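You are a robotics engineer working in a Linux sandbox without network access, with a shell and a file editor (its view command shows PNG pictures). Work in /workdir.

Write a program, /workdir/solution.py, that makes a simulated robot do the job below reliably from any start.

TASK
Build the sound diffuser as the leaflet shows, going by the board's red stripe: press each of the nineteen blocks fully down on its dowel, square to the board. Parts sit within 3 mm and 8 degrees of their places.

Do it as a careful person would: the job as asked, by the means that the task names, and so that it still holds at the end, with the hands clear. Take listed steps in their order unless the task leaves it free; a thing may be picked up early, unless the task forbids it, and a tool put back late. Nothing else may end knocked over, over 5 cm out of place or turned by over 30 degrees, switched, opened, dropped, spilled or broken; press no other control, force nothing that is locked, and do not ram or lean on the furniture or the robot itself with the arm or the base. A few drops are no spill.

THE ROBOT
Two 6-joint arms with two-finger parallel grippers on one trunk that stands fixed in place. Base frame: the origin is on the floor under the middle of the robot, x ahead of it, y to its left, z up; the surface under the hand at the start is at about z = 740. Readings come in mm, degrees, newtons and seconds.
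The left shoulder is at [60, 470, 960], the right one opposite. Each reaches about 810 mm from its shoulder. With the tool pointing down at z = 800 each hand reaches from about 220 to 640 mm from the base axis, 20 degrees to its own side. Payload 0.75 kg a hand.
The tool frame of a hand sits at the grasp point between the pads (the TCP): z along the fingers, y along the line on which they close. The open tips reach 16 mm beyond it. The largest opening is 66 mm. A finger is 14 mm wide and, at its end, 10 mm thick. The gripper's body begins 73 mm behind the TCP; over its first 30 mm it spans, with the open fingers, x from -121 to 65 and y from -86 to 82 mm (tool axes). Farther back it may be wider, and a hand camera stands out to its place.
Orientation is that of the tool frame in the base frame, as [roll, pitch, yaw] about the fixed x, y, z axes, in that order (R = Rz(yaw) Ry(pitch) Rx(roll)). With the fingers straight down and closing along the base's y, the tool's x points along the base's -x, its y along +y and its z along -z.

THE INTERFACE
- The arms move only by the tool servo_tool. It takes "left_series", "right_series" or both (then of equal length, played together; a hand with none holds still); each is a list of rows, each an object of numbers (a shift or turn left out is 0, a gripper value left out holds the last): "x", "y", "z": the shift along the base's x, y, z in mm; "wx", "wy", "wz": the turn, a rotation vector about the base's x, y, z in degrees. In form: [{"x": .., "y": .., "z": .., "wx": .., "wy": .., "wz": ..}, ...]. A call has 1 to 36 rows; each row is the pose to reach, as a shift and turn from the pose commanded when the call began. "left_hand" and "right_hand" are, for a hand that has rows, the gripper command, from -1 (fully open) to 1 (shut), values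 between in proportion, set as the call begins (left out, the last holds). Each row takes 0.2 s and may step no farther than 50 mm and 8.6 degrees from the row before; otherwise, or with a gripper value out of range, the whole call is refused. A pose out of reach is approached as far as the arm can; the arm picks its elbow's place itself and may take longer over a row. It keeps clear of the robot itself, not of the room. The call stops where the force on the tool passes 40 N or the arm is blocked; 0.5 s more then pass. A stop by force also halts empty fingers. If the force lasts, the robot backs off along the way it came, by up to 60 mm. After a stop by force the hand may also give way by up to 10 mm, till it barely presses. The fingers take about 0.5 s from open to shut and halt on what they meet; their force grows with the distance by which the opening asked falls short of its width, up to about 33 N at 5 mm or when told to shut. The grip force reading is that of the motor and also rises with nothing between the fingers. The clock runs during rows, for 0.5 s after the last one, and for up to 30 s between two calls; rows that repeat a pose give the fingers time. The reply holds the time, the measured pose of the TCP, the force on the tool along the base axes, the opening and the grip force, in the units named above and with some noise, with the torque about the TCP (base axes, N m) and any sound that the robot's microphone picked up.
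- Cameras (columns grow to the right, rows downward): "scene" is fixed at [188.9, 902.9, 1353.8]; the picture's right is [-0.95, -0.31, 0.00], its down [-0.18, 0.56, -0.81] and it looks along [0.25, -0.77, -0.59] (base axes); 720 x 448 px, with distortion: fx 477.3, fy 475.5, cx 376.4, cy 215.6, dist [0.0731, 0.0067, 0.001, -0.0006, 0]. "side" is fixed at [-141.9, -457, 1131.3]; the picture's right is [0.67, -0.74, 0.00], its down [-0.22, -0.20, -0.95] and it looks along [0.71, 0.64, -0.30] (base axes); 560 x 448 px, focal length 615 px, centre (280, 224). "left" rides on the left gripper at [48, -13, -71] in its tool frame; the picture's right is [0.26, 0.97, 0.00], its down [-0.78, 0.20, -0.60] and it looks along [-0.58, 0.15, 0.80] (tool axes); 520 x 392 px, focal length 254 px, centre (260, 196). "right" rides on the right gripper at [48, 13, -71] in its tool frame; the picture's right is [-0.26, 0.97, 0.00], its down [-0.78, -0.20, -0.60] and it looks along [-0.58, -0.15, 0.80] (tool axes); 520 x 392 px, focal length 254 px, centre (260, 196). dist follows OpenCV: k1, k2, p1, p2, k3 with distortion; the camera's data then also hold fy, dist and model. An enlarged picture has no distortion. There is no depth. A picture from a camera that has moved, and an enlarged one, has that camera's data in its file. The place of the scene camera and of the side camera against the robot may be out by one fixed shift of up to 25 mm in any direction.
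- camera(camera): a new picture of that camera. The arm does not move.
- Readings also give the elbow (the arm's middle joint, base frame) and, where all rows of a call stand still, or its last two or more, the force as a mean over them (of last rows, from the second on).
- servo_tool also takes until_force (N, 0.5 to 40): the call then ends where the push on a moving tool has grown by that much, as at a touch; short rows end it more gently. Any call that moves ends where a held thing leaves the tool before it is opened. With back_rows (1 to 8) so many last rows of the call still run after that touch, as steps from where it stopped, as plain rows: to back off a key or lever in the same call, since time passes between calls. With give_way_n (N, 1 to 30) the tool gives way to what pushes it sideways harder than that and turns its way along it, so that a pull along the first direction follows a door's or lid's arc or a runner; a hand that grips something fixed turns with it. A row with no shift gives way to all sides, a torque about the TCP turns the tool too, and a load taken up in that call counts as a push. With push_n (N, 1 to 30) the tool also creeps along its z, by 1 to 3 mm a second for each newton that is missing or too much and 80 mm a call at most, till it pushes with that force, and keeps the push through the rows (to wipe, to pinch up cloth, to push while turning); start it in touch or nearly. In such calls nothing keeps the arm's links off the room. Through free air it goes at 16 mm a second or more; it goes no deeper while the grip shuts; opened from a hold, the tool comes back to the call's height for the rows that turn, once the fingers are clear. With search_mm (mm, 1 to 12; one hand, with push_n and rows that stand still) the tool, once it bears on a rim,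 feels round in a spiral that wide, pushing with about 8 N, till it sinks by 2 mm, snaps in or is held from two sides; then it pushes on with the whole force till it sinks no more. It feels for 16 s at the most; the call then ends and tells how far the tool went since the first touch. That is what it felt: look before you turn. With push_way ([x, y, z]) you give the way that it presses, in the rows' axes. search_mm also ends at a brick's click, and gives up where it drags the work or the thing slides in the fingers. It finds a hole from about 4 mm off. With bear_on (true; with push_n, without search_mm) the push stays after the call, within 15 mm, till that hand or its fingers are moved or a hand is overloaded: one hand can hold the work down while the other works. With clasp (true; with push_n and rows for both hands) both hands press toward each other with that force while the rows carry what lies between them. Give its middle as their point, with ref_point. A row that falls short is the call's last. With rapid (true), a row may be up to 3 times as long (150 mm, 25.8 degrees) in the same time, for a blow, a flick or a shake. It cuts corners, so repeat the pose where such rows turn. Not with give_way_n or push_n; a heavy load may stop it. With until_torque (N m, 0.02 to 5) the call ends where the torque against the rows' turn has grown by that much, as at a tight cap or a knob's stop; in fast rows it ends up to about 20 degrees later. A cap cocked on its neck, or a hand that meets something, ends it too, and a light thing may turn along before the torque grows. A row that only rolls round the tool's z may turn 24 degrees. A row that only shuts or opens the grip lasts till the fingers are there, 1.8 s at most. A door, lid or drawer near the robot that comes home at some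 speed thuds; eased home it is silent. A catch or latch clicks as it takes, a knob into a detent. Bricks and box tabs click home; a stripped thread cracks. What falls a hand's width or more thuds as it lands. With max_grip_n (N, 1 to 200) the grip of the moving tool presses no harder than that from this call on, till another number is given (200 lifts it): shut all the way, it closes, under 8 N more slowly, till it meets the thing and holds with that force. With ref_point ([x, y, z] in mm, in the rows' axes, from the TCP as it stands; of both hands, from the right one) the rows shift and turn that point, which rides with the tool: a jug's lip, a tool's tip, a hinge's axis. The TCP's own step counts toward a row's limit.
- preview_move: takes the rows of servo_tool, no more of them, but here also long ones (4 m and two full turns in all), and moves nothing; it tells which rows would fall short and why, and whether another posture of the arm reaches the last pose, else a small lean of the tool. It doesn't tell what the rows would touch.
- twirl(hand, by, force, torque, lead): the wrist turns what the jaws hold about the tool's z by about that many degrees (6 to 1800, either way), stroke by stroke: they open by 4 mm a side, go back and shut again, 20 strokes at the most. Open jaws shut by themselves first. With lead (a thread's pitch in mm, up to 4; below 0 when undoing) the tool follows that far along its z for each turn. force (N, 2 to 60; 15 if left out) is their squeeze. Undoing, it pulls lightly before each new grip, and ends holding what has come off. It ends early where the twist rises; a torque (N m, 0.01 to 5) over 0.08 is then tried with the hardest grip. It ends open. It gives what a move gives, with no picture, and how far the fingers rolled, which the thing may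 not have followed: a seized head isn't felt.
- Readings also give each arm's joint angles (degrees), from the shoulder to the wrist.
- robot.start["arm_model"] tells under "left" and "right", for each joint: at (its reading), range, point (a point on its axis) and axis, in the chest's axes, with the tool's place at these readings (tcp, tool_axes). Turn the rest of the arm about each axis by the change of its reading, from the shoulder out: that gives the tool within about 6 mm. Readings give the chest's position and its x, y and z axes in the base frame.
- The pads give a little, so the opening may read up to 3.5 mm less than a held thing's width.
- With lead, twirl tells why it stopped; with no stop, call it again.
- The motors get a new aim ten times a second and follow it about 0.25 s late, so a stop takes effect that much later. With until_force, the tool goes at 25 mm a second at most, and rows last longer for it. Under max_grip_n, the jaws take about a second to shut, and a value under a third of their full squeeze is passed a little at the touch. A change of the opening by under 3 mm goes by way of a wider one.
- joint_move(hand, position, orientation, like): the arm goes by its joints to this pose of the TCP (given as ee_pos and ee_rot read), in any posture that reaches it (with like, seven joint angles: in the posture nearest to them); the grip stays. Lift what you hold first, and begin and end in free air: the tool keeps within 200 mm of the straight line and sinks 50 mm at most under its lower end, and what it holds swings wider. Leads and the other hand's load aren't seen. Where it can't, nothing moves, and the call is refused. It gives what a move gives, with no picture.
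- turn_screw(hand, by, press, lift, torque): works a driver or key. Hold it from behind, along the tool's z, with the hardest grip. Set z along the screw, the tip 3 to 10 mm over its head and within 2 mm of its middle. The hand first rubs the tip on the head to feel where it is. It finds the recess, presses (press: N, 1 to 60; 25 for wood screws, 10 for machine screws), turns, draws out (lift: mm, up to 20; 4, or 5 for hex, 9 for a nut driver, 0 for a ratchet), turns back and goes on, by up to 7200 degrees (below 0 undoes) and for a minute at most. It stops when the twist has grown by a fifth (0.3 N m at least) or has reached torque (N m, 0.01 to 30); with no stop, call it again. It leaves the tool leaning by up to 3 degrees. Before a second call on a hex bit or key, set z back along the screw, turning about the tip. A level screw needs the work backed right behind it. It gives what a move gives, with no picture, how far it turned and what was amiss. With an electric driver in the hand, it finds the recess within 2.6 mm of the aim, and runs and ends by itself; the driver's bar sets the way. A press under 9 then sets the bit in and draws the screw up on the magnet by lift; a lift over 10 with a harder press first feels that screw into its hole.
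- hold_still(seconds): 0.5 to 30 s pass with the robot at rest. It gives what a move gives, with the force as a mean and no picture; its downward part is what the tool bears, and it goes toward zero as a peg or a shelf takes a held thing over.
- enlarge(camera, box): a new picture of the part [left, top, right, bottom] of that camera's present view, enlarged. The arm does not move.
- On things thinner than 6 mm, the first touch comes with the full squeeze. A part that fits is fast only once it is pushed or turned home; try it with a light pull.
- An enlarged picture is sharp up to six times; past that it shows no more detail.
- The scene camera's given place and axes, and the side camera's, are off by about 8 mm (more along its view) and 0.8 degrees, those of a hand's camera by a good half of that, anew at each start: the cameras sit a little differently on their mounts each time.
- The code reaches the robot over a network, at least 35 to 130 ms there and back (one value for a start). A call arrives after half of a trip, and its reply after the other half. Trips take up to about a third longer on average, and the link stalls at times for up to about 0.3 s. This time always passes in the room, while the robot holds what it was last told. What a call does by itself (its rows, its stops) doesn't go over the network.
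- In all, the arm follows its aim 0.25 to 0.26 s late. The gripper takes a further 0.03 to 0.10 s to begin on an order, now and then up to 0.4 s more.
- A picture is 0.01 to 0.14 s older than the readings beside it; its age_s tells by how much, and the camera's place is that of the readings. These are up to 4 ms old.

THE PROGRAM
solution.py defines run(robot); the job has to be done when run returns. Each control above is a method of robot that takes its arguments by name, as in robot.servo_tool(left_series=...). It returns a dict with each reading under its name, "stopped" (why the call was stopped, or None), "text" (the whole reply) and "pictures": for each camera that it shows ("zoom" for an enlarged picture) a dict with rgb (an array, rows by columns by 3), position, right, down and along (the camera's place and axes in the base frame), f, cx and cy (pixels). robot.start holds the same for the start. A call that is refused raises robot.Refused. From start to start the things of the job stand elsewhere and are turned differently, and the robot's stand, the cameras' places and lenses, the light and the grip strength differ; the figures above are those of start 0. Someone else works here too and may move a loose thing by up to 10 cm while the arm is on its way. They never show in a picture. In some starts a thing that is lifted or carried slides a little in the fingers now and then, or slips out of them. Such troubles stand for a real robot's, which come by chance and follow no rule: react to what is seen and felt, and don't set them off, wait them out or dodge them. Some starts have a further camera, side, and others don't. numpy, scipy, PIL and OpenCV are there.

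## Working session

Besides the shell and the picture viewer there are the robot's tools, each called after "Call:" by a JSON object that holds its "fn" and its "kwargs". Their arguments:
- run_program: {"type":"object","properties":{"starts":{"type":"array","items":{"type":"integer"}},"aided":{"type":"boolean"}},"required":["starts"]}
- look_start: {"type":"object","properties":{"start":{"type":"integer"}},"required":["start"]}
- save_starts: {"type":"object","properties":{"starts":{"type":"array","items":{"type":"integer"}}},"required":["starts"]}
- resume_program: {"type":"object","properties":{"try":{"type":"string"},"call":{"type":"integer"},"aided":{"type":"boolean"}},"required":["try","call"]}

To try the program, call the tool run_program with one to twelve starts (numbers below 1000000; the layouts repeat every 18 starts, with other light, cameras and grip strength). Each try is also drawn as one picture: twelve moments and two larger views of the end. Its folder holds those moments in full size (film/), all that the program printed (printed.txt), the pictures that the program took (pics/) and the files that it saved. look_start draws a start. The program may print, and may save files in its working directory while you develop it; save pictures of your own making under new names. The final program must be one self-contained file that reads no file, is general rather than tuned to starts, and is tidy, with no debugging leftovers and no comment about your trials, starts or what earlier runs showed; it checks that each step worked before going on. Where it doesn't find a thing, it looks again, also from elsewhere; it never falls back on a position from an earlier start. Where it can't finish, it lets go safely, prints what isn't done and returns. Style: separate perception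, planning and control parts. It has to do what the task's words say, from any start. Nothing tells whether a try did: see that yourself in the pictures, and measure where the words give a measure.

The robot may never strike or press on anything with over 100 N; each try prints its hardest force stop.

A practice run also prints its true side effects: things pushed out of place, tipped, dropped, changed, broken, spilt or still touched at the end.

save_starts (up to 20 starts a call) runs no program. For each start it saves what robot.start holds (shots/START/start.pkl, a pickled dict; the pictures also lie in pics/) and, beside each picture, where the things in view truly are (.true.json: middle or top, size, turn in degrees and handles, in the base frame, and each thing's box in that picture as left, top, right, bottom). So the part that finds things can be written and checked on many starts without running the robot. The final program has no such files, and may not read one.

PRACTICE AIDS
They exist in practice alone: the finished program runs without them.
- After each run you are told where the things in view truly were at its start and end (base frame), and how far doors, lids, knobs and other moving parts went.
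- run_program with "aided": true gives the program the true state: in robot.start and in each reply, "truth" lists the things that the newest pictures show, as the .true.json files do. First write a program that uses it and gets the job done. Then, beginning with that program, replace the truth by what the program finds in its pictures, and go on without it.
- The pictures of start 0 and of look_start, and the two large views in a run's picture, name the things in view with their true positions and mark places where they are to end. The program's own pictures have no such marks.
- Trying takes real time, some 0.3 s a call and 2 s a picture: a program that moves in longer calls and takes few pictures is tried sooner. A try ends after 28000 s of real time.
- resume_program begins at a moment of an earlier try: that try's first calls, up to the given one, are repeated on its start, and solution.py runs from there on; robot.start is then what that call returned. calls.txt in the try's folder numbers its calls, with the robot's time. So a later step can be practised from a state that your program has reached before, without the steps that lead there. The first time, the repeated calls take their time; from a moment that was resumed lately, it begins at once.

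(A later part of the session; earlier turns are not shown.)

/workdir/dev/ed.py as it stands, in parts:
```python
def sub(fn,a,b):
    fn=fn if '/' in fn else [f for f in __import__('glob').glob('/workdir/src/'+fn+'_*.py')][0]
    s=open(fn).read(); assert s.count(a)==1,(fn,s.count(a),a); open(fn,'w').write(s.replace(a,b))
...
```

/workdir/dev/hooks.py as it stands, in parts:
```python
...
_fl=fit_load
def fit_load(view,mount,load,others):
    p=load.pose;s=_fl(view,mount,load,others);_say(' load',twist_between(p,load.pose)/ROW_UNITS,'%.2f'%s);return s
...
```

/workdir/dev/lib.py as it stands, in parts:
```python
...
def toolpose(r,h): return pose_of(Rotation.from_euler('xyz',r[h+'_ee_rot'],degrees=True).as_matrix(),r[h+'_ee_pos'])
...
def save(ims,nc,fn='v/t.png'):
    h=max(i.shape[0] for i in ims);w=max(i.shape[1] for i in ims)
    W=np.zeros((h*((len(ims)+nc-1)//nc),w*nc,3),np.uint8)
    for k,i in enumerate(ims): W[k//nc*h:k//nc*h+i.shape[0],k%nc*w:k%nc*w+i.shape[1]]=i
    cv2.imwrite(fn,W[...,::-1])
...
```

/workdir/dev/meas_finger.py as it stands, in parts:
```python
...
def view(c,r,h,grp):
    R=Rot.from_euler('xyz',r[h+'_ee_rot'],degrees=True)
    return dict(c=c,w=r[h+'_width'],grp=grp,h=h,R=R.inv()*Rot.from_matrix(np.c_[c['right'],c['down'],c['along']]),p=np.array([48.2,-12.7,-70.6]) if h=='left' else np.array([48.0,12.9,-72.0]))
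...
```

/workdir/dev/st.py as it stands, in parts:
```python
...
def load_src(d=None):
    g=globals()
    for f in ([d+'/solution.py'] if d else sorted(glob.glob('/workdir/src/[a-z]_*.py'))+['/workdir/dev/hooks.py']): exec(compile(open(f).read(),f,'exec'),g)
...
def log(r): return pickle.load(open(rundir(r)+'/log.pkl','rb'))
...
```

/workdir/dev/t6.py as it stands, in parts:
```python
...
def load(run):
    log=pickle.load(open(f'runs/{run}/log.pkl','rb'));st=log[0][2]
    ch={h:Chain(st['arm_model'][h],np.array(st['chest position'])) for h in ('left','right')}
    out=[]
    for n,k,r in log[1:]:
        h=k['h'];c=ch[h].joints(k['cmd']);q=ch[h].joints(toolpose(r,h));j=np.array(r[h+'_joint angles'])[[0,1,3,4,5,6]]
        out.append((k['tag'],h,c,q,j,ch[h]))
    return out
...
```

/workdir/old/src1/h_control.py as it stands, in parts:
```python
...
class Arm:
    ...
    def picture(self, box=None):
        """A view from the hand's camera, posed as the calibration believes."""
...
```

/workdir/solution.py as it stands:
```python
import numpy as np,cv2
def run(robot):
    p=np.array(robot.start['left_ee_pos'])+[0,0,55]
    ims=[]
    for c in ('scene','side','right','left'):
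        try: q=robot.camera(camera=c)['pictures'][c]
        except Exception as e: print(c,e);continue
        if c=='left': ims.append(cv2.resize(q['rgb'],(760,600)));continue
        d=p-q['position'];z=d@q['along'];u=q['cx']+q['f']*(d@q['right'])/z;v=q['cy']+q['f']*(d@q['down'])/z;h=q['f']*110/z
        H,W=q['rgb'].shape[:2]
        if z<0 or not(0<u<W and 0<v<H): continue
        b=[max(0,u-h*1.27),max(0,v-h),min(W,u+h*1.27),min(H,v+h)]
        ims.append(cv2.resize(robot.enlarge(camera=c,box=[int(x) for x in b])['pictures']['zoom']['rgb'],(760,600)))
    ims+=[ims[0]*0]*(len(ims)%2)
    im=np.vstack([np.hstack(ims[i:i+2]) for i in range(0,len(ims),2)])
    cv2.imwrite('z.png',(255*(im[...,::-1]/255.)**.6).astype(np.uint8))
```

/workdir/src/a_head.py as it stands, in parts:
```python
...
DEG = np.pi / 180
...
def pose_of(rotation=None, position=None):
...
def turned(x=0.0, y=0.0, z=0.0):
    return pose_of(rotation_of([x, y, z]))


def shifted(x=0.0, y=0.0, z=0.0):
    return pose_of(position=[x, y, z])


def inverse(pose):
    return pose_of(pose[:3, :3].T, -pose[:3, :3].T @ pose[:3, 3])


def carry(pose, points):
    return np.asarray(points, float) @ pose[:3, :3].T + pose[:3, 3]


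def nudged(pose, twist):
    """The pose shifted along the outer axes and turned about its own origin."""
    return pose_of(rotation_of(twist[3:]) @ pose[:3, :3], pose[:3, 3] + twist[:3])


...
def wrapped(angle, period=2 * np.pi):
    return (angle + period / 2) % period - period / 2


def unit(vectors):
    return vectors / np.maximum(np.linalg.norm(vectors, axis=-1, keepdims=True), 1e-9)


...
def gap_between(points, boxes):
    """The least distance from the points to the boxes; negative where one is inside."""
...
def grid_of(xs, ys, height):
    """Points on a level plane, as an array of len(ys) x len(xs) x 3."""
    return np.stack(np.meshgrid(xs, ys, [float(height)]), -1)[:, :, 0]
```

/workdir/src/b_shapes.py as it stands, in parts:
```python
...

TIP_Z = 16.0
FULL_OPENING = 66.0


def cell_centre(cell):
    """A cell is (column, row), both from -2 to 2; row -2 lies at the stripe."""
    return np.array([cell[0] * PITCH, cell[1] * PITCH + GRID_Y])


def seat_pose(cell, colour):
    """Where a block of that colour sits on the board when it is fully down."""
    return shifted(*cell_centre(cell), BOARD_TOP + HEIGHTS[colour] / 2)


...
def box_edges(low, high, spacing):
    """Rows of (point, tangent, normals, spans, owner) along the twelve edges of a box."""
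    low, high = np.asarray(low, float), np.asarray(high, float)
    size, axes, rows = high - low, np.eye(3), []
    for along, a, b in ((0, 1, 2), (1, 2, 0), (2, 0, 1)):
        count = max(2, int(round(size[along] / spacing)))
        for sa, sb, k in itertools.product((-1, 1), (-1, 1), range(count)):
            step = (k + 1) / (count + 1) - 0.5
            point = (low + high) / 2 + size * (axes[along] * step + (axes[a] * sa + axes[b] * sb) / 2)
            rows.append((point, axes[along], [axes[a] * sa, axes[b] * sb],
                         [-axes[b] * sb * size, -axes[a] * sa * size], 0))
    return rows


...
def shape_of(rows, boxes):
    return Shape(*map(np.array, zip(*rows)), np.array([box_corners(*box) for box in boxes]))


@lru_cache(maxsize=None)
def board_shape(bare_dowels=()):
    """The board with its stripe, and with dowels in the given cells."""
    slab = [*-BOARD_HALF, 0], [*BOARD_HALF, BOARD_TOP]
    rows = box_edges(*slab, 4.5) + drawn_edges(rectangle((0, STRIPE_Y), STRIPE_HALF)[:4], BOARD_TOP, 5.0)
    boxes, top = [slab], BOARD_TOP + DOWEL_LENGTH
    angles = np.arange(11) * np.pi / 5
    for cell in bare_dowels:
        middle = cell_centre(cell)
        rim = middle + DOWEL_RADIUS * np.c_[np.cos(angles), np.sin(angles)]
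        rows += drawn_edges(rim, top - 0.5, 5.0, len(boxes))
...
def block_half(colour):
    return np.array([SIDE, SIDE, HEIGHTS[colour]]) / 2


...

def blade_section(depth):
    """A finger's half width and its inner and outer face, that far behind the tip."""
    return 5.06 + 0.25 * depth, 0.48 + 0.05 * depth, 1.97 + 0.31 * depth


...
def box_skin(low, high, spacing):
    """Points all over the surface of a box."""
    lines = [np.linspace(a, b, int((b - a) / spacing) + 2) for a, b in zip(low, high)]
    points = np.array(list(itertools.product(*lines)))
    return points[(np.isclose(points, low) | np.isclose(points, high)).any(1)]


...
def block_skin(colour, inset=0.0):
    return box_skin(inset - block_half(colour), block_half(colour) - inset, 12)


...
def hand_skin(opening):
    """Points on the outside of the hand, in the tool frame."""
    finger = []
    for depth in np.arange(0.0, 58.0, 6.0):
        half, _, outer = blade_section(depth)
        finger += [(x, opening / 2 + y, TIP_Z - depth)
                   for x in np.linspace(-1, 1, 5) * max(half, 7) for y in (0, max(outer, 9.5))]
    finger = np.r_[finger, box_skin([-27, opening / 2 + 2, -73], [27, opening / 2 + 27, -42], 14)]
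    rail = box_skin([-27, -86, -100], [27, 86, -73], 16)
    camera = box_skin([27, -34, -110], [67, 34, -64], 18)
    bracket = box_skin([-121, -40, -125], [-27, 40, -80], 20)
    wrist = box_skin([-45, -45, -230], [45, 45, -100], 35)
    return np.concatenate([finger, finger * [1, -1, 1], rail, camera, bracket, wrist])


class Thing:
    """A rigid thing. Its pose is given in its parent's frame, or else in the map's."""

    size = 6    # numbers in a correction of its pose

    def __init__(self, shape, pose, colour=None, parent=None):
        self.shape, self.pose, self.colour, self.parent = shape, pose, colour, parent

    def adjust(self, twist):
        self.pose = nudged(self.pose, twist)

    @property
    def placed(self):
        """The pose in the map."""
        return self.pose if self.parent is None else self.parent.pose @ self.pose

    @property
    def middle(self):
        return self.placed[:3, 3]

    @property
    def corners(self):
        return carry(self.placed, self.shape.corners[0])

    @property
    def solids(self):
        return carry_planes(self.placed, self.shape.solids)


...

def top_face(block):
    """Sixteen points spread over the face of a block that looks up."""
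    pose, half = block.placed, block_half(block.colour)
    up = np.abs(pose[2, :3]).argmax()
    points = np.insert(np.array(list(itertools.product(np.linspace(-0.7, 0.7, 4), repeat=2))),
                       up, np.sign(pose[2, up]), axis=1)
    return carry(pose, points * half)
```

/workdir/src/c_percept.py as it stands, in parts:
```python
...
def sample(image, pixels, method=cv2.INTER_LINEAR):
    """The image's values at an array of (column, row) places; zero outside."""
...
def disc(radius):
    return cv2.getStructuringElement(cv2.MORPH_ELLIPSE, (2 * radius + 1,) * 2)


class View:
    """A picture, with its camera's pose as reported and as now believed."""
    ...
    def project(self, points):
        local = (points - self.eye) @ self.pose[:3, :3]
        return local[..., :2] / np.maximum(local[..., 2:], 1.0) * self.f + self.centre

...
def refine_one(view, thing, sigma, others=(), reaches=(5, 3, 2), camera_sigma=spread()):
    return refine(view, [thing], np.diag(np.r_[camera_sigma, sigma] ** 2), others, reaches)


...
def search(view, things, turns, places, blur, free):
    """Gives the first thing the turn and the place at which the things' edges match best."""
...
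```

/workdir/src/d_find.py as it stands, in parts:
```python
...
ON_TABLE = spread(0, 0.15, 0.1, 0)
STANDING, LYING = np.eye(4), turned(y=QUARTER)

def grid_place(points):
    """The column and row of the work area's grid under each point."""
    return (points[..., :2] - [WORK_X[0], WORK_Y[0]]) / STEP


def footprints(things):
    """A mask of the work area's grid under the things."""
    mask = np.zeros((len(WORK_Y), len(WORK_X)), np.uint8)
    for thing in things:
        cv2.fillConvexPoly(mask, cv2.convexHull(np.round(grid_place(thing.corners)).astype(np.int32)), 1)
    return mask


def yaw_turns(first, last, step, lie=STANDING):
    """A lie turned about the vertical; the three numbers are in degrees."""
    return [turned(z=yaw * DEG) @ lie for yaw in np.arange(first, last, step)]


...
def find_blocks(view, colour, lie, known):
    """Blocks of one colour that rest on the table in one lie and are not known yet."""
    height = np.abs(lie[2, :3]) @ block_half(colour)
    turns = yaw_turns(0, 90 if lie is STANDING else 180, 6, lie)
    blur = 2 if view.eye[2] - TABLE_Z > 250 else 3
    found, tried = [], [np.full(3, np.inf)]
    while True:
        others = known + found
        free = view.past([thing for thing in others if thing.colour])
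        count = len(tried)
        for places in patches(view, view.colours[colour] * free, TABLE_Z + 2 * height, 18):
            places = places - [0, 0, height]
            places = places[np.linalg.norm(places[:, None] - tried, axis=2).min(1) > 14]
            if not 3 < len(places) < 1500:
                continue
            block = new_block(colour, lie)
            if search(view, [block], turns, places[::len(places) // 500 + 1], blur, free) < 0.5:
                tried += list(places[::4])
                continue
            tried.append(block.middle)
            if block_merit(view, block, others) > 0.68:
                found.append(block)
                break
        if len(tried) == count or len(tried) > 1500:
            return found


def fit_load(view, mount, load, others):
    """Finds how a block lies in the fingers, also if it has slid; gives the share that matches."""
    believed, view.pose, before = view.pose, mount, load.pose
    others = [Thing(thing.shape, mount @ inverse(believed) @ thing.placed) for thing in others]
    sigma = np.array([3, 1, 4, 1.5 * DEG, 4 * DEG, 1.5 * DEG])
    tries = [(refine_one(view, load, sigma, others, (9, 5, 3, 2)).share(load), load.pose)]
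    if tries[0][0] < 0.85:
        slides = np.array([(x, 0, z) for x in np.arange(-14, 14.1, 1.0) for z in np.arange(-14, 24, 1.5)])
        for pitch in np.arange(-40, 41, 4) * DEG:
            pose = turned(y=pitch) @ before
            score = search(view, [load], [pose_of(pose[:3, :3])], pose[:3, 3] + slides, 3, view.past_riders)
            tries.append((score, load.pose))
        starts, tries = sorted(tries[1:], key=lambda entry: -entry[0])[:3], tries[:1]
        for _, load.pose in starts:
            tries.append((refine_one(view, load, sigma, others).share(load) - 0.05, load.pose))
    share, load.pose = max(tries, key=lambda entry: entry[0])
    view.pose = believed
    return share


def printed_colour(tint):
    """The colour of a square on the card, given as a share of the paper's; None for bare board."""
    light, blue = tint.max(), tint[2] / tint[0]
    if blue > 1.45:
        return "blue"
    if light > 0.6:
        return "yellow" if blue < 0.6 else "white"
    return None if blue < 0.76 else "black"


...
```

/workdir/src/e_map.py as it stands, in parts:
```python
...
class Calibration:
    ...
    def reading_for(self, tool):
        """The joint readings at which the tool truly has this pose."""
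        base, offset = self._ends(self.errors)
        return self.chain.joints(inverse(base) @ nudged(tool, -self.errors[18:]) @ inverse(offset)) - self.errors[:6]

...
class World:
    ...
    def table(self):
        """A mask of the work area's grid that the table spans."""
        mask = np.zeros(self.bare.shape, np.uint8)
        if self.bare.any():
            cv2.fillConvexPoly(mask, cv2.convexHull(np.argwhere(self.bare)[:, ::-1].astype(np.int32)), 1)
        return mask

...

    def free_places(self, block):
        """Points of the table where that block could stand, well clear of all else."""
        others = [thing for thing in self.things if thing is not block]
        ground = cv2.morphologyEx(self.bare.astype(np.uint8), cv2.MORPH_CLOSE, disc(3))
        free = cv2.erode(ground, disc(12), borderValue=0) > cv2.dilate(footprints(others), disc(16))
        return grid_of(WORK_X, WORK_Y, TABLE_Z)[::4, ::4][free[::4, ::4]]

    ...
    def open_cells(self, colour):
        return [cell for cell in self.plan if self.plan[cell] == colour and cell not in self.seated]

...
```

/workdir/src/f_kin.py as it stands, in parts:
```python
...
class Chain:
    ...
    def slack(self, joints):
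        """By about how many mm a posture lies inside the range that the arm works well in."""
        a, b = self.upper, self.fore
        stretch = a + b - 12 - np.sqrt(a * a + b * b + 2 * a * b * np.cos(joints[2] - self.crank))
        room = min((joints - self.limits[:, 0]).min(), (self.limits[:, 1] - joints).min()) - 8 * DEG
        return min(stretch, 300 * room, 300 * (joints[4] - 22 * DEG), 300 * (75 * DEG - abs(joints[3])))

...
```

View /workdir/v/t2.png

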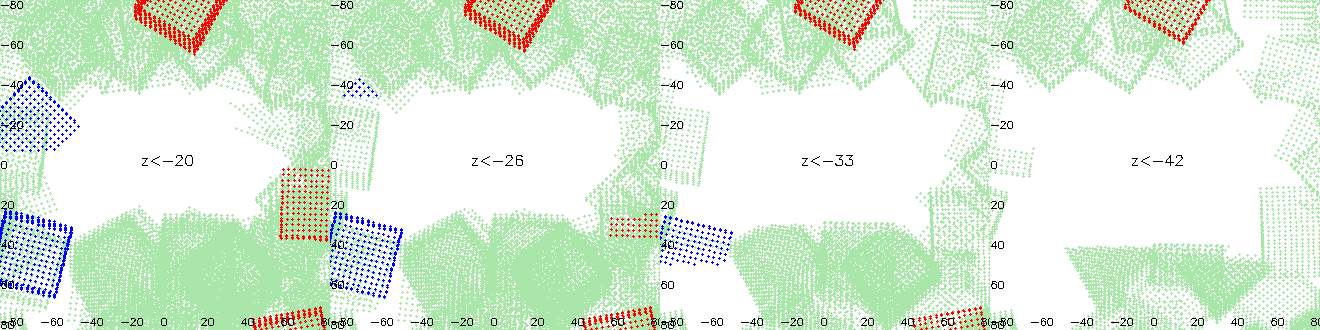

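```bash
cd /workdir; cat src/a_head.py > solution.py; cat >> solution.py <<'E'
import pickle
def run(robot):
    out=[]
    robot.joint_move(hand='left',position=[300,450,1000],orientation=[180,0,180])
    robot.servo_tool(right_series=[{}],right_hand=1-2*48/66)
    for yaw in (42,-48,132):
        R=(turned(z=yaw*DEG)@turned(y=np.pi))[:3,:3]
        r=robot.joint_move(hand='right',position=[290,-70,1020],orientation=Rotation.from_matrix(R).as_euler('xyz',degrees=True).tolist())
        p=np.array(r['right_ee_pos'])+[0,0,50];q=robot.camera(camera='side')['pictures']['side']
        d=p-q['position'];z=d@q['along'];u=q['cx']+q['f']*(d@q['right'])/z;v=q['cy']+q['f']*(d@q['down'])/z;h=q['f']*100/z
        b=[max(0,u-h*1.25),max(0,v-h),u+h*1.25,v+h]
        out.append((r,robot.enlarge(camera='side',box=[int(x) for x in b])['pictures']['zoom']))
    pickle.dump(out,open('hand.pkl','wb'))
E
```

```text
(no output)
```

Call:
{"fn": "run_program", "kwargs": {"starts": [0], "aided": true}}

```text
start 0: the program ran to its end; ended at 9 s after 11 calls; force stops 0; side effects: none; picture: runs/012_start0/film.png
truly, at the start (base frame, mm): diffuser board middle [442.0, 228.0, 755.0], turned -93.0 degrees; short diffuser block middle [422.0, 369.0, 752.0], turned -99.0 degrees; short diffuser block middle [323.0, 63.0, 752.0], turned -135.0 degrees; short diffuser block middle [361.0, 381.0, 752.0], turned -91.0 degrees; short diffuser block middle [383.0, -144.0, 752.0], turned -81.0 degrees; short diffuser block middle [395.0, 1.0, 752.0], turned -37.0 degrees; medium diffuser block middle [427.0, 571.0, 765.0], turned 107.0 degrees; medium diffuser block middle [417.0, 467.0, 765.0], turned 119.0 degrees; medium diffuser block middle [508.0, -196.0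, 765.0], turned -124.0 degrees; medium diffuser block middle [328.0, 447.0, 765.0], turned -87.0 degrees; medium diffuser block middle [403.0, 64.0, 765.0], turned -117.0 degrees; long diffuser block middle [414.0, -69.0, 777.0], turned 15.0 degrees; long diffuser block middle [481.0, 16.0, 777.0], turned 171.0 degrees; long diffuser block middle [545.0, 536.0, 777.0], turned -62.0 degrees; long diffuser block middle [490.0, -57.0, 777.0], turned -75.0 degrees; long diffuser block middle [487.0, 450.0, 777.0], turned -89.0 degrees
truly, at the end (base frame, mm): diffuser board middle [442.0, 228.0, 755.0], turned -93.0 degrees; short diffuser block middle [422.0, 369.0, 752.0], turned -99.0 degrees; short diffuser block middle [323.0, 63.0, 752.0], turned -135.0 degrees; short diffuser block middle [361.0, 381.0, 752.0], turned -91.0 degrees; short diffuser block middle [383.0, -144.0, 752.0], turned -81.0 degrees; short diffuser block middle [395.0, 1.0, 752.0], turned -37.0 degrees; medium diffuser block middle [427.0, 571.0, 765.0], turned 107.0 degrees; medium diffuser block middle [417.0, 467.0, 765.0], turned 119.0 degrees; medium diffuser block middle [508.0, -196.0, 765.0], turned -124.0 degrees; medium diffuser block middle [328.0, 447.0, 765.0], turned -87.0 degrees; medium diffuser block middle [403.0, 64.0, 765.0], turned -117.0 degrees; long diffuser block middle [414.0, -69.0, 777.0], turned 15.0 degrees; long diffuser block middle [481.0, 16.0, 777.0], turned 171.0 degrees; long diffuser block middle [545.0, 536.0, 777.0], turned -62.0 degrees; long diffuser block middle [490.0, -57.0, 777.0], turned -75.0 degrees; long diffuser block middle [487.0, 450.0, 777.0], turned -89.0 degrees
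```

```bash
cd /workdir; cat > /tmp/a.py <<'E'
exec(open('/workdir/dev/lib.py').read())
O=pickle.load(open('runs/012_start0/hand.pkl','rb'));ims=[]
for r,p in O[:2]:
    v=View(p);T=toolpose(r,'right');print(v.size,v.f,carry(inverse(T),v.eye))
    im=cv2.resize((255*(p['rgb']/255.)**.5).astype(np.uint8),None,fx=1.4,fy=1.4)
    ax=np.abs(carry(inverse(T),v.eye)[:2]).argmin()
    for a in range(-120,121,10):
        for z in range(-130,31,10):
            q=np.zeros(3);q[ax]=a;q[2]=z;x,y=(v.project(carry(T,q))*1.4).astype(int)
            cv2.circle(im,(x,y),2 if a%50==0 and z%50==0 else 1,(255,0,0) if a==0 or z==0 else (0,255,0),-1)
    ims.append(im)
save(ims,2)
E
python3 /tmp/a.py
```

```text
[560 448] 1288.4 [ 583.11   -3.35 -108.78]
[560 448] 1282.4 [   1.36 -582.84 -105.45]
```

View /workdir/v/t.png

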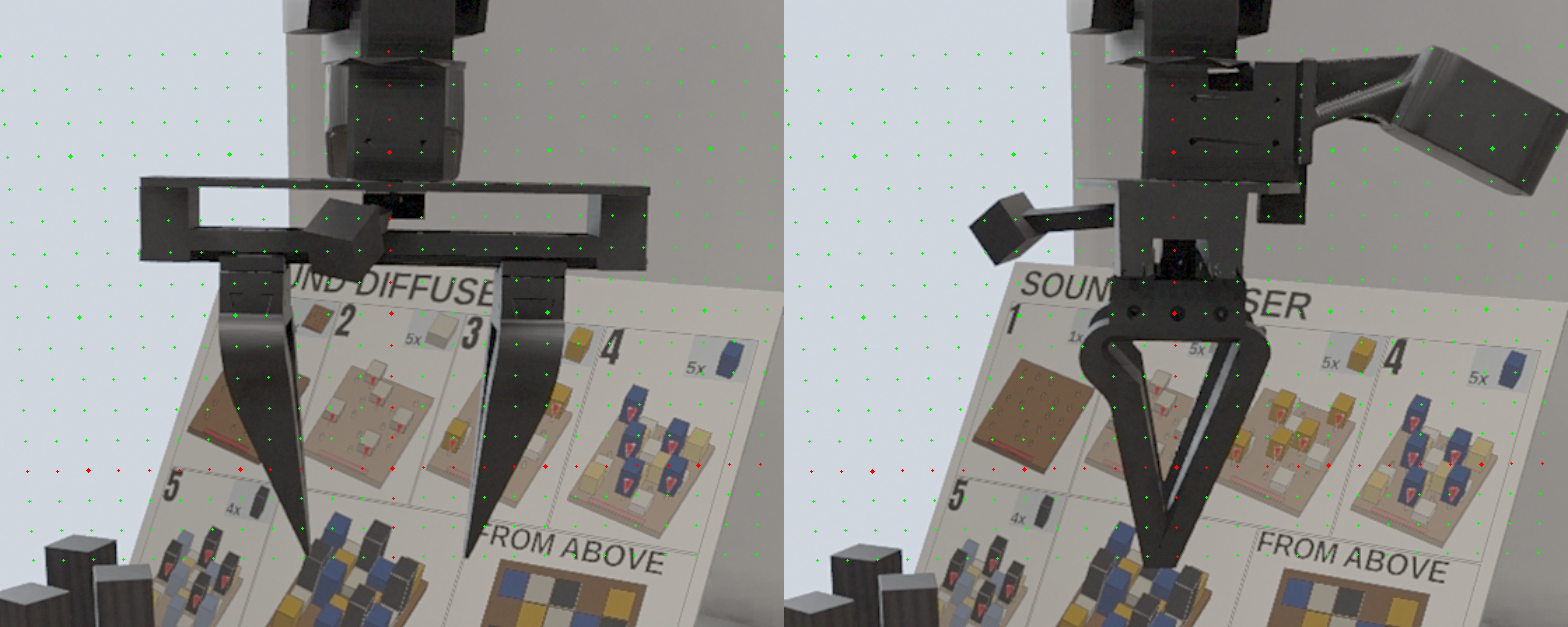

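```bash
cd /workdir; cat > /tmp/a.py <<'E'
exec(open('/workdir/dev/st.py').read());load_src()
rows=[]
for r in ('009_start0','010_start11','010_start16','010_start4','010_start8'):
    L=log(r)
    for n,(a,k,q) in enumerate(L):
        if 'snap' in q.get('text',''):
            s='left' if 'left_series' in k else 'right'
            Q=[L[n+i][2] for i in range(-1,4)];P=np.array([x[s+'_ee_pos'] for x in Q])
            pop=[i for i,x in enumerate(Q) if 'heard: pop' in x['text']]
            rows.append((pop,r[3:],n,np.array(Q[1][s+'_contact_force']),np.array(Q[2][s+'_mean force']),np.array(Q[3][s+'_mean force'] if s+'_mean force' in Q[3] else Q[3][s+'_contact_force']),P[2]-P[1],P[3]-P[2],Q[2][s+'_width']))
np.set_printoptions(precision=1)
for x in rows:
    if x[0]: print(*x)
print()
for x in [x for x in rows if not x[0]][::5]: print(*x)
E
python3 /tmp/a.py
```

```text
Traceback (most recent call last):
  File "/tmp/a.py", line 10, in <module>
    rows.append((pop,r[3:],n,np.array(Q[1][s+'_contact_force']),np.array(Q[2][s+'_mean force']),np.array(Q[3][s+'_mean force'] if s+'_mean force' in Q[3] else Q[3][s+'_contact_force']),P[2]-P[1],P[3]-P[2],Q[2][s+'_width']))
                                                                         ~~~~^^^^^^^^^^^^^^^^^
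KeyError: 'left_mean force'
```

```bash
cd /workdir; sed -i "s/np.array(Q\[2\]\[s+'_mean force'\])/np.array(Q[2][s+'_contact_force'])/" /tmp/a.py; python3 /tmp/a.py
```

```text
[2] _start0 150 [-3.3  2.3 13.9] [-1.3 -0.3 -1.2] [-0.2  0.9 -1.5] [-0.7  0.4  0.2] [-0.1  0.1  0.2] 33.1
[3] _start0 539 [-8.   5.1  9.7] [-4.   1.8 -2.9] [-2.4  0.9 -1.2] [-0.1 -0.1 -0.1] [0.1 0.  0.1] 33.3
[3] _start11 170 [ 0.6 -0.7 14.4] [-0.3 -1.  -2.6] [ 0.8 -0.6 -1.4] [-0.3  0.2  0.1] [ 0.  -0.7  0. ] 32.7
[2] _start16 181 [-8.9  7.   9.5] [ 7.3 -6.4 -1.7] [ 7.2 -6.3 -1.1] [0.2 0.  0.4] [0.3 0.3 0.3] 32.8
[2] _start16 349 [-0.5  1.3  9.2] [ 4.9 -2.   3. ] [ 8.3 -3.7  0. ] [ 0.2 -0.3  0.9] [ 1.1 -0.6  0.4] 33.7
[2] _start16 468 [-7.5  5.7 13.6] [-0.6  1.8  0.9] [-1.4  1.1 -0.8] [ 0.1 -0.3  0.7] [ 0.1 -0.1  0.2] 33.3
[2] _start16 561 [ 0.2 -1.  11.1] [-1.8  1.8 -0.9] [ 1.6 -1.2 -0.7] [-0.8  0.8  0.7] [0.4 0.4 0.3] 33.6
[2] _start4 294 [ 5.2 -3.9 14.1] [-8.7  6.3 -1. ] [-0.2  0.6 -0.5] [-0.5  0.3  0.4] [ 1.3 -0.8  0.8] 33.2

[] _start0 85 [-1.3  0.3 13.5] [-4.3  2.9 -1.8] [-3.5  2.3 -1.8] [-0.1 -0.1  0. ] [-0.1  0.   0. ] 33.5
[] _start0 248 [-0.4 -1.3 13.1] [ 1.9 -1.  -4.3] [ 0.7 -0.7 -3.2] [-0.5  0.1  0.1] [0. 0. 0.] 32.9
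[] _start0 395 [ 0.7 -0.4 12.7] [ 7.1 -2.2 -0.2] [ 6.  -2.1 -0.3] [ 0.  -0.1 -0.1] [-0.1  0.   0. ] 32.7
[] _start0 600 [ 2.1 -2.2 14.6] [-3.4  0.8 -6.4] [-2.1  2.4 -5.5] [-0.2 -0.1  0. ] [-0.1  0.   0.1] 33.3
[] _start11 108 [-3.2  2.7 26.7] [-1.8  1.  -2.1] [-0.3  0.5 -2.3] [-0.1  0.   0.1] [-0.2  0.3  0.1] 33.3
[] _start11 250 [-0.2  0.6 22.6] [ 2.6 -1.8  2.7] [ 3.3 -2.3 -0.2] [-0.1  0.   0.1] [ 0.4 -0.5  0. ] 33.1
[] _start11 399 [ 3.1 -1.3 13.6] [-1.7  1.9 -3.1] [-0.6  0.6 -3. ] [-0.1  0.   0.1] [-0.3  0.5 -0.2] 33.1
[] _start16 44 [-3.4  1.3  9. ] [ 8.7 -5.4  3.4] [ 2.9 -1.5 -0.4] [-0.2  0.4  0.3] [-0.7 -0.8  0.3] 33.5
[] _start16 203 [ 8.5 -5.6 13.8] [ 0.2  0.2 -1.8] [-4.2  3.  -0.9] [-0.2  0.2  0.5] [ 0.4 -0.1  2.3] 32.8
[] _start16 393 [-4.2  2.2 10.7] [-5.5  3.8  0.1] [-4.3  3.8 -0.2] [0.  0.1 0.3] [-0.3 -0.3  0. ] 33.4
[] _start4 63 [-2.1  0.4 11.7] [ 7.7 -4.7  0.8] [ 3.5 -2.2 -1.2] [0.  0.  0.3] [-0.2 -0.2  0. ] 33.1
[] _start4 185 [-10.8   8.8  11.5] [ 2.2 -2.3 -2.8] [ 2.2 -1.5 -2.7] [-0.1  0.   0.2] [-0.1  0.1  0.1] 32.7
[] _start4 384 [-2.6  2.6 15. ] [-5.8  7.3 -2.2] [-2.2  2.5  0.2] [-0.3  0.1  0.3] [ 0.3 -0.7  0.4] 33.3
[] _start8 150 [ 1.3 -1.  14.2] [-2.7  2.4 -2.4] [-1.3  1.4 -0.3] [-0.2 -0.1  0.2] [0.  0.1 0. ] 33.4
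[] _start8 287 [-9.4  4.8 12.4] [ 5.8 -4.8 -0.6] [ 0.7 -0.5 -0.1] [-0.2 -0.1  0.1] [0. 0. 0.] 33.2
[] _start8 489 [ 0.5 -1.6 13.4] [ 9.3 -7.9 -0.7] [-5.3  5.  -0.9] [-0.1 -0.1  0.2] [-0.4  0.3  0.1] 33.3
```

```bash
cd /workdir; cat > /tmp/a.py <<'E'
exec(open('/workdir/dev/st.py').read());load_src()
for r in ('009_start0','010_start16','010_start4'):
    L=log(r);t=[q['truth'] for a,k,q in L if q.get('truth')][-3]
    if r=='009_start0': print(t[1] if isinstance(t,list) else str(t)[:600])
    D={}
    for a,k,q in L[-90:]:
        tt=q.get('truth') or []
        for x in (tt if isinstance(tt,list) else tt['things']): D[x['name'],round(x['centre'][0]/12),round(x['centre'][1]/12)]=x['centre'][2]
    print(sorted((k[0][:3],v) for k,v in D.items()))
E
python3 /tmp/a.py; grep -n "hole" -r old/*.py 2>/dev/null | head -3; ls old v | head -40
```

```text
{'name': 'short diffuser block', 'centre': [440.0, 159.0, 771.0], 'size': [34.0, 34.0, 25.0], 'yaw': -94.0, 'tilt': 0, 'foot_top_z': [758.0, 783.0]}
[('dif', 755.0), ('lon', 796.0), ('lon', 796.0), ('lon', 796.0), ('lon', 796.0), ('lon', 796.0), ('med', 783.0), ('med', 783.0), ('med', 783.0), ('med', 783.0), ('med', 783.0), ('med', 783.0), ('sho', 770.0), ('sho', 771.0), ('sho', 771.0), ('sho', 771.0), ('sho', 771.0), ('sho', 771.0)]
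[('dif', 755.0), ('lon', 795.0), ('lon', 796.0), ('lon', 796.0), ('lon', 796.0), ('lon', 797.0), ('lon', 797.0), ('med', 783.0), ('med', 783.0), ('med', 783.0), ('med', 783.0), ('med', 783.0), ('med', 783.0), ('sho', 771.0), ('sho', 771.0), ('sho', 771.0), ('sho', 771.0), ('sho', 771.0)]
[('dif', 755.0), ('lon', 777.0), ('lon', 777.0), ('lon', 778.0), ('lon', 778.0), ('lon', 796.0), ('lon', 796.0), ('lon', 797.0), ('lon', 808.0), ('lon', 823.0), ('med', 783.0), ('med', 783.0), ('med', 783.0), ('med', 783.0), ('med', 783.0), ('sho', 771.0), ('sho', 771.0), ('sho', 771.0), ('sho', 771.0), ('sho', 771.0)]
old:
src1

v:
grid.png
scenes0.png
scenes1.png
scenes2.png
t.png
t0.png
t1.png
t2.png
t3.png
t4.png
t5.png
```

```bash
cd /workdir; cp -r src old/src2; cat dev/ed.py; cat > /tmp/e.py <<'E'
exec(open('dev/ed.py').read())
# shapes
between('b','@lru_cache(maxsize=None)\ndef block_shape','def blade_section','''@lru_cache(maxsize=None)
def block_shape(colour, even=False):
    """A block about its middle, with the hole facing -z. If even, all edges have as many points."""
    half = block_half(colour)
    shape = shape_of(box_edges(-half, half, half / 7 if even else 3.8), [(-half, half)])
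    shape.points -= shape.normals.sum(1) * np.where(shape.tangents[:, 2:], BEVEL, BEVEL / 3)
    return shape


''')
sub('b','count = max(2, int(round(size[along] / spacing)))','count = max(2, int(round((size / spacing)[along])))')
between('b','''    finger = []
    for depth in np.arange(0.0, 58.0''','class Thing','''    finger = []
    for depth in np.arange(0.0, 91.0, 6.0):
        half = np.interp(depth, (6, 50, 60, 72, 80), (7, 22, 30, 30, 22))
        outer = np.interp(depth, (17, 62), (9.5, 31))
        finger += [(x, opening / 2 + y, TIP_Z - depth) for x in np.linspace(-half, half, 5) for y in (0, outer)]
    rail = box_skin([-24, -86, -106], [24, 86, -73], 16)
    camera = box_skin([24, -32, -108], [67, 32, -70], 18)
    bracket = box_skin([-123, -40, -150], [-45, 40, -98], 20)
    wrist = box_skin([-45, -45, -230], [45, 45, -92], 30)
    return np.concatenate([finger, np.multiply(finger, [1, -1, 1]), rail, camera, bracket, wrist])


''')
sub('b','TIP_Z = 16.0\n','TIP_Z = 16.0\nPAD_Z = TIP_Z - 8                         # the middle of what the pads grip with\n')
sub('b','def top_face(block):','''def stands_upright(block):
    return block.placed[2, 2] > 0.8


def top_face(block):''')
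# load
between('d','def fit_load','def printed_colour','''def fit_load(view, mount, load, others):
    """How a block lies in the fingers, also if it has slid or swung: the share that matches, and the pose."""
    def fitted(pose, reaches):
        probe.pose = pose
        return refine_one(view, probe, sigma, others, reaches).share(probe), probe.pose

    believed, view.pose = view.pose, mount
    others = [Thing(thing.shape, mount @ inverse(believed) @ thing.placed) for thing in others]
    probe = Thing(block_shape(load.colour, even=True), load.pose)
    sigma = np.array([3, 1, 4, 1.5 * DEG, 4 * DEG, 1.5 * DEG])
    best = fitted(load.pose, (9, 5, 3, 2))
    if best[0] < 0.85:
        length = HEIGHTS[load.colour] / 2 + 8
        pads = grid_of(np.arange(-19, 19.1, 1.2), np.arange(-length, length, 1.2), 0)[..., [0, 2, 1]]
        starts = []
        for pitch, part in itertools.product(np.arange(-40, 41, 4) * DEG, np.array_split(pads, int(length / 12))):
            turn = turned(y=pitch) @ pose_of(load.pose[:3, :3])
            places = [0, load.pose[1, 3], PAD_Z] - carry(turn, part.reshape(-1, 3))
            starts.append((search(view, [probe], [turn], places, 3, view.past_riders), probe.pose))
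        for _, start in sorted(starts, key=lambda entry: -entry[0])[:6]:
            share, pose = fitted(start, (5, 3, 2))
            best = max(best, (share - 0.04, pose), key=lambda entry: entry[0])
    view.pose = believed
    return best


''')
sub('d','STANDING, LYING = np.eye(4), turned(y=QUARTER)','STANDING, LYING, UPSIDE_DOWN = np.eye(4), turned(y=QUARTER), turned(y=np.pi)')
sub('d','def yaw_turns(','''def rest_height(colour, lie):
    """How high the middle of a block is over the table."""
    return np.abs(lie[2, :3]) @ block_half(colour)


def yaw_turns(''')
sub('d','height = np.abs(lie[2, :3]) @ block_half(colour)\n    turns','height = rest_height(colour, lie)\n    turns')
sub('e','''    def free_places(self, block):
        """Points of the table where that block could stand, well clear of all else."""
        others = [thing for thing in self.things if thing is not block]
        ground = cv2.morphologyEx(self.bare.astype(np.uint8), cv2.MORPH_CLOSE, disc(3))
        free = cv2.erode(ground, disc(12), borderValue=0) > cv2.dilate(footprints(others), disc(16))
''','''    def free_places(self, block, radius):
        """Points of the table with bare room of that radius for the block, and some more."""
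        others = [thing for thing in self.things if thing is not block]
        ground = cv2.morphologyEx((self.bare & ~self.stale).astype(np.uint8), cv2.MORPH_CLOSE, disc(3))
        cells = int(radius / STEP)
        free = cv2.erode(ground, disc(cells + 3), borderValue=0) > cv2.dilate(footprints(others), disc(cells + 7))
''')
sub('f','''stretch = a + b - 12 -''','''stretch = a + b - 5 -''')
sub('f','''300 * (joints[4] - 22 * DEG), 300 * (75 * DEG - abs(joints[3])))''','''150 * (joints[4] - 10 * DEG), 60 * (115 * DEG - abs(joints[3])))''')
E
python3 /tmp/e.py
cat > src/g_plan.py <<'E'


# ======================================================================================
# Planning: grips, routes and viewpoints
# ======================================================================================

TILTS = (0, -12, 12, 22, 32, 40, 47, 54)
DEPTHS = {"white": (11,), "yellow": (12, 26), "blue": (12, 24, 36), "black": (12, 24, 36)}
GRASP_OPENING, RELEASE_OPENING = 44.0, 40.0
HOVER = 22.0                # the fingertips wait that far over a block
FOREIGN_TOP = TABLE_Z + 100
SIGHT = unit(np.array([-0.3, 0.0, 1.0]))    # where a hand's camera sees past the fingers

# How a fallen block is stood up, a quarter turn at a time. For each lie that it can be
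# set down in, the best first: the tilts that do it, and those that can then go on.
RAISING_TILTS, TOPPLING_TILTS = (45, -45, 54, -38), (135, -135, 126, -142)
RIGHTING = (
    (STANDING, RAISING_TILTS, ()),
    (LYING, (90, -90, 70, -70, 110, -110, 55, -55, 125, -125) + TOPPLING_TILTS, RAISING_TILTS),
    (UPSIDE_DOWN, (180, 158, 140, 126), TOPPLING_TILTS),
)


class Room:
    """What a hand has to keep clear of."""

    def __init__(self, world, *without):
        things = [thing for thing in world.things if thing not in without]
        self.boxes = np.concatenate([NO_SOLIDS] + [thing.solids for thing in things])
        corners = np.concatenate([np.zeros((0, 8, 3))] + [carry(t.placed, t.shape.corners) for t in things])
        self.low, self.high = corners.min(1), corners.max(1)
        cells = cv2.distanceTransform((~world.foreign).astype(np.uint8), cv2.DIST_L2, 3)
        self.nearness = np.maximum(20 - cells, 0) * STEP

    def gap(self, points, enough=25.0):
        """How far the points stay from the table and the kit, up to what is enough."""
        near = ((self.low < points.max(0) + enough) & (self.high > points.min(0) - enough)).all(1)
        return min(enough, points[:, 2].min() - TABLE_Z, gap_between(points, self.boxes[near]))

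    def foreign_gap(self, points):
        """How far the points stay from what else stands on the table."""
        beside = 20 * STEP - sample(self.nearness, grid_place(points))
        return np.hypot(beside, np.maximum(points[:, 2] - FOREIGN_TOP, 0)).min()

    def lets_pass(self, arm, tool):
        """Is there room for the hand to sweep by here, even if its load has slid down?"""
        points = carry(tool, hand_skin(round(arm.opening)))
        if arm.load:
            load = carry(tool @ arm.load.pose, block_skin(arm.load.colour))
            points = np.r_[points, load, load - [0, 0, arm.slide_room]]
        return self.gap(points) > 15 and self.foreign_gap(points) > 12


@dataclass(frozen=True)
class Grip:
    """A way to hold a block: the tool leans by tilt degrees from its axis, the pads lie depth mm from its top."""
    arm: object
    colour: str
    tilt: float
    depth: float

    @cached_property
    def pose(self):
        """The tool's pose in the block's frame."""
        return (shifted(z=HEIGHTS[self.colour] / 2 - self.depth) @ turned(y=-self.tilt * DEG)
                @ TOOL_DOWN @ shifted(z=-PAD_Z))

    def hover(self, block):
        """How far over its grip on that block the tool waits."""
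        return block.corners[:, 2].max() - carry(block.placed @ self.pose, [0, 0, PAD_Z])[2] + TIP_Z - PAD_Z + HOVER

    @property
    def cost(self):
        """Upright and deep grips are the safest."""
        return self.tilt ** 2 / 80 + 0.4 * (max(DEPTHS[self.colour]) - self.depth)


@dataclass
class Move:
    """A block is to be taken with a grip, and go into a cell or else onto a spot of the table."""
    cost: float
    block: Thing
    grip: Grip
    cell: tuple = None
    spot: np.ndarray = None


def station(arm, room, pose, grip_pose, rise, opening, margin=1.0):
    """The cost of holding a block at a pose, and the best of the block's four like turns.

    Plans ask for a margin, so that they still hold after the next picture.
    """
    best = np.inf, None
    for quarter in range(4):
        turn = pose @ turned(z=quarter * QUARTER)
        tool = turn @ grip_pose
        slack = arm.slack(tool) if tool[2, 2] < -0.5 else -1.0
        if slack >= 0:
            slack = min(slack, arm.slack(shifted(z=rise) @ tool))
        if slack < 4 * margin:
            continue
        skin = carry(tool, hand_skin(opening))
        gap, joints = room.gap(skin, 9), arm.calibration.reading_for(tool)
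        cost = (0.4 * (9 - gap) ** 2 + 0.03 * max(28 - slack, 0) ** 2 + 2 * abs(joints[5]) + 3 * abs(joints[3])
                + 4 * max(10 - room.foreign_gap(skin), 0))
        if gap > 0.5 + 2 * margin and cost < best[0]:
            best = cost, turn
    return best


def gates(world, cell):
    """What a block's foot passes on its way into a cell, from the top: height and room to the side."""
    levels = {DOWEL_LENGTH: np.zeros(2)}
    for other, block in world.seated.items():
        away = np.subtract(cell, other)
        if np.abs(away).max() == 1:
            height = HEIGHTS[block.colour]
            levels[height] = levels.get(height, 0) + away / (away @ away) ** 1.5
    return [(height, np.clip(levels[height], -1, 1)) for height in sorted(levels, reverse=True)]


def within_reach(arm, tool):
    """The pose, leant outward as far as the arm needs to reach it."""
    out = unit((tool[:3, 3] - arm.chain.shoulder) * [1, 1, 0])
    for lean in np.arange(0, 40, 1.5) * DEG:
        pose = nudged(tool, np.r_[0, 0, 0, np.cross(out, [0, 0, 1]) * lean])
        if arm.slack(pose) > 0:
            return pose
    return tool


def clear_above(arm, room, tool):
    """The lowest pose over this one at which the hand has room to pass."""
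    for rise in np.arange(0, 200, 8):
        pose = within_reach(arm, shifted(z=rise) @ tool)
        if room.lets_pass(arm, pose):
            break
    return pose


def drawn_back(arm, tool):
    """A pose near this one that is upright enough for the camera to see what lies below."""
    lean = np.arccos(np.clip(-tool[2, 2], -1, 1))
    back = max(lean - 14 * DEG, 0)
    wrist = carry(tool, [0, 0, -arm.chain.hand])
    inward = unit((arm.chain.shoulder - wrist) * [1, 1, 0]) * 50 * back
    return shifted(*wrist + inward) @ turned(*unit(np.cross(tool[:3, 2], [0, 0, -1])) * back) @ shifted(*-wrist) @ tool


def eased(span):
    """Shares of a way that is so many full steps long, with a gentle start and end."""
    count = int(span * 1.5) + 2
    return (1 - np.cos(np.arange(1, count + 1) / count * np.pi)) / 2


def upright_leg(arm, tool, start, end):
    """Poses straight over the tool's, from one height to another."""
    if abs(end - start) < 1:
        return []
    return [within_reach(arm, shifted(z=start + share * (end - start) - tool[2, 3]) @ tool)
            for share in eased(abs(end - start) / 22)]


def level_leg(arm, start, end):
    """Poses at one height on which the arm swings by its joints."""
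    first, last = arm.calibration.reading_for(start), arm.calibration.reading_for(end)
    span = max(np.linalg.norm((end - start)[:3, 3]) / 28, np.abs(last - first).max() / (6 * DEG))
    poses = [arm.calibration.tool(first + share * (last - first)) for share in eased(span)]
    return [within_reach(arm, shifted(z=start[2, 3] - pose[2, 3]) @ pose) for pose in poses]


def route(arm, room, goal):
    """Up, across at the least height that is clear, and down to the goal."""
    start = arm.tool
    lowest = max(start[2, 3], goal[2, 3])
    for top in np.arange(lowest, max(lowest, 1030) + 1, 10):
        ends = [within_reach(arm, shifted(z=top - pose[2, 3]) @ pose) for pose in (start, goal)]
        across = level_leg(arm, *ends)
        if all(room.lets_pass(arm, pose) for pose in ends + across):
            break
    return upright_leg(arm, start, start[2, 3], top) + across + upright_leg(arm, goal, top, goal[2, 3])


def cheapest(moves):
    return min(filter(None, moves), key=lambda move: move.cost, default=None)


class Planner:
    """Chooses what to do next, from the map and from what has failed so far."""

    RELAY_COST, FAILURE_COST = 22.0, 18.0

    def __init__(self, world, arms):
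        self.world, self.arms = world, arms
        self.failures = Counter()
        self.eyes = []      # the places that the cameras have looked from

    def grasp(self, grip, block, room=None, margin=1.0):
        """The cost of taking a block, and its pose as the grip is to meet it."""
        return station(grip.arm, room or Room(self.world, block), block.placed, grip.pose,
                       grip.hover(block), GRASP_OPENING, margin)

    def seating(self, arm, grip_pose, cell, room=None, margin=1.0):
        """The cost of pressing a block into a cell, and its pose there. A steep tool sees little of it."""
        seat = self.world.board.pose @ seat_pose(cell, self.world.plan[cell])
        rise = gates(self.world, cell)[0][0] + 8
        cost, turn = station(arm, room or Room(self.world), seat, grip_pose, rise, RELEASE_OPENING, margin)
        return cost + max(np.arccos(np.clip(-grip_pose[2, 2], -1, 1)) / DEG - 15, 0) ** 2 / 12, turn

    def _grips(self, colour, tilts=TILTS):
        """Grips with these tilts: near the top, at the middle or near the hole, as the tool points."""
        height, near = HEIGHTS[colour], DEPTHS[colour]
        return [Grip(arm, colour, tilt, depth) for arm, tilt in itertools.product(self.arms, tilts)
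                for depth in (near if abs(tilt) < 55 else height - np.array(near) if abs(tilt) > 125 else [height / 2])]

    def _options(self, grips, target, cost_of):
        """Those of the grips that can serve a block or a cell, with their costs, the cheapest first."""
        costs = [(grip, cost_of(grip)[0] + self.FAILURE_COST * self.failures[target, grip.arm, grip.tilt])
                 for grip in grips]
        return {grip: cost for grip, cost in sorted(costs, key=lambda entry: entry[1]) if cost < np.inf}

    def _picks(self, block, tilts=TILTS, room=None):
        room = room or Room(self.world, block)
        return self._options(self._grips(block.colour, tilts), block, lambda grip: self.grasp(grip, block, room))

    def next_move(self, colour):
        """Stands up what has fallen; else builds on; else makes room. None if nothing can be done."""
        fallen = [block for block in self.world.loose if not stands_upright(block)]
        return cheapest(map(self._righting, fallen)) or self._building(colour) or self._clearing(colour)

    def regrip(self, cell):
        """A move that takes a seated block where it is and presses it again."""
        block = self.world.seated[cell]
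        return cheapest(Move(cost + grip.cost, block, grip, cell) for grip, cost in self._picks(block).items())

    def _building(self, colour):
        """The best move toward the farthest open cell that can be served."""
        world, room = self.world, Room(self.world)
        picks = {block: self._picks(block) for block in world.loose if block.colour == colour and stands_upright(block)}

        def distance(cell):
            place = carry(world.board.pose, [*cell_centre(cell), 0])
            return min(np.linalg.norm(place - arm.chain.shoulder) for arm in self.arms)

        for cell in sorted(world.open_cells(colour), key=distance, reverse=True):
            seats = self._options(self._grips(colour), cell, lambda grip: self.seating(grip.arm, grip.pose, cell, room))
            direct = cheapest(Move(cost + seats[grip] + grip.cost, block, grip, cell)
                              for block in picks for grip, cost in picks[block].items() if grip in seats)
            move = self._relay(picks, seats, direct.cost if direct else np.inf) or direct
            if move:
                return move
        return None

    def _relay(self, picks, seats, bound):
        """A move to a spot where another grip takes the block over, if that costs less than the bound."""
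        pairs = [(cost + first.cost + seats[second] + second.cost + self.RELAY_COST, block, first, second)
                 for block in picks for first, cost in picks[block].items() for second in seats if first != second]
        best, tried = None, set()
        for cost, block, first, second in sorted(pairs, key=lambda pair: pair[0]):
            kind = first.arm, first.tilt, second.arm, second.tilt
            if cost >= bound or kind in tried:
                continue
            tried.add(kind)
            extra, spot = self.spot_for(block, [(grip.arm, grip.pose) for grip in (first, second)])
            if cost + extra < bound:
                bound, best = cost + extra - 5, Move(cost + extra, block, first, spot=spot)
        return best

    def _righting(self, block):
        """A move that turns a fallen block toward standing, or lays it where that can be done."""
        for lie, tilts, onward in RIGHTING:
            for first, cost in list(self._picks(block, tilts).items())[:4]:
                seconds = [[grip] for grip in self._grips(block.colour, onward) if grip.arm is first.arm] or [[]]
                for second in seconds:
                    holds = [(grip.arm, grip.pose) for grip in [first] + second]
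                    extra, spot = self.spot_for(block, holds, lie, near=block.middle)
                    if spot is not None:
                        return Move(cost + extra, block, first, spot=spot)
        return None

    def _clearing(self, colour):
        """A move that takes a neighbour out of the way of a block of this colour."""
        world = self.world
        empty = Room(world, *world.loose)
        wanted = [block for block in world.loose if block.colour == colour]
        all_tilts = [tilt for _, tilts, _ in RIGHTING for tilt in tilts]
        for block in wanted:
            ways = []
            for grip, cost in self._picks(block, TILTS if stands_upright(block) else all_tilts, empty).items():
                skin = carry(self.grasp(grip, block, empty)[1] @ grip.pose, hand_skin(GRASP_OPENING))
                blockers = [other for other in world.loose if other is not block and gap_between(skin, other.solids) < 5]
                ways.append((cost + 30 * len(blockers), blockers))
            for _, blockers in sorted(ways, key=lambda way: way[0]):
                for other in blockers:
                    for grip, cost in list(self._picks(other).items())[:3]:
                        extra, spot = self.spot_for(other, [(grip.arm, grip.pose)], near=other.middle, shun=wanted)
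                        if spot is not None:
                            return Move(cost + extra, other, grip, spot=spot)
        return None

    def spot_for(self, block, holds, lie=STANDING, near=None, shun=()):
        """The cost and the pose of a free spot on the table where each of the holds can serve the block."""
        world, room = self.world, Room(self.world, block)
        radius = np.linalg.norm(carry(lie, block_half(block.colour))[:2])
        places = world.free_places(block, radius) + [0, 0, rest_height(block.colour, lie)]
        usable = np.ones(len(places), bool)
        for other in shun:
            usable &= np.linalg.norm(places - other.middle, axis=1) > 140
        for arm, grip_pose in holds:
            lean = min(np.abs(np.arccos(np.clip(-(lie @ turned(z=k * np.pi) @ grip_pose)[2, 2], -1, 1))) for k in (0, 1))
            reach = np.hypot(np.linalg.norm((places - arm.chain.shoulder)[:, :2], axis=1) - arm.chain.hand * np.sin(lean),
                             places[:, 2] + arm.chain.hand * np.cos(lean) + 60 - arm.chain.shoulder[2])
            usable &= reach < arm.chain.upper + arm.chain.fore - 12
        near = world.board.middle if near is None else near
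        order = np.argsort(np.linalg.norm(places - near, axis=1))
        best = np.inf, None
        for place in places[order[usable[order]][np.unique(np.arange(34) ** 2 // 3 % max(usable.sum(), 1))[:usable.sum()]]]:
            for pose in self._turns_at(place, holds, lie):
                cost = 0.01 * np.linalg.norm(place - near)
                for arm, grip_pose in holds:
                    if cost < best[0]:
                        cost += 0.5 * station(arm, room, pose, grip_pose, 50, GRASP_OPENING, 2.0)[0]
                best = min(best, (cost, pose), key=lambda entry: entry[0])
            if best[0] < 10:
                break
        return best

    @staticmethod
    def _turns_at(place, holds, lie):
        """Poses at a place that face the arms, more or less."""
        yaws = [np.arctan2(*(place - arm.chain.shoulder)[1::-1]) for arm, _ in holds]
        between = (yaws[0] + wrapped(yaws[-1] - yaws[0], QUARTER) / 2) / DEG
        return [shifted(*place) @ turn for turn in yaw_turns(between, between + (359 if lie is LYING else 89), 30, lie)]

E
sed -n '/    def blind_spot/,$p' old/src2/g_plan.py >> src/g_plan.py
```

```text
def sub(fn,a,b):
    fn=fn if '/' in fn else [f for f in __import__('glob').glob('/workdir/src/'+fn+'_*.py')][0]
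    s=open(fn).read(); assert s.count(a)==1,(fn,s.count(a),a); open(fn,'w').write(s.replace(a,b))
def between(fn,a,b,new):
    fn=fn if '/' in fn else [f for f in __import__('glob').glob('/workdir/src/'+fn+'_*.py')][0]
    s=open(fn).read(); assert s.count(a)==1,(fn,s.count(a),a); i=s.index(a); j=s.index(b,i) if b else len(s); open(fn,'w').write(s[:i]+new+s[j:])
```

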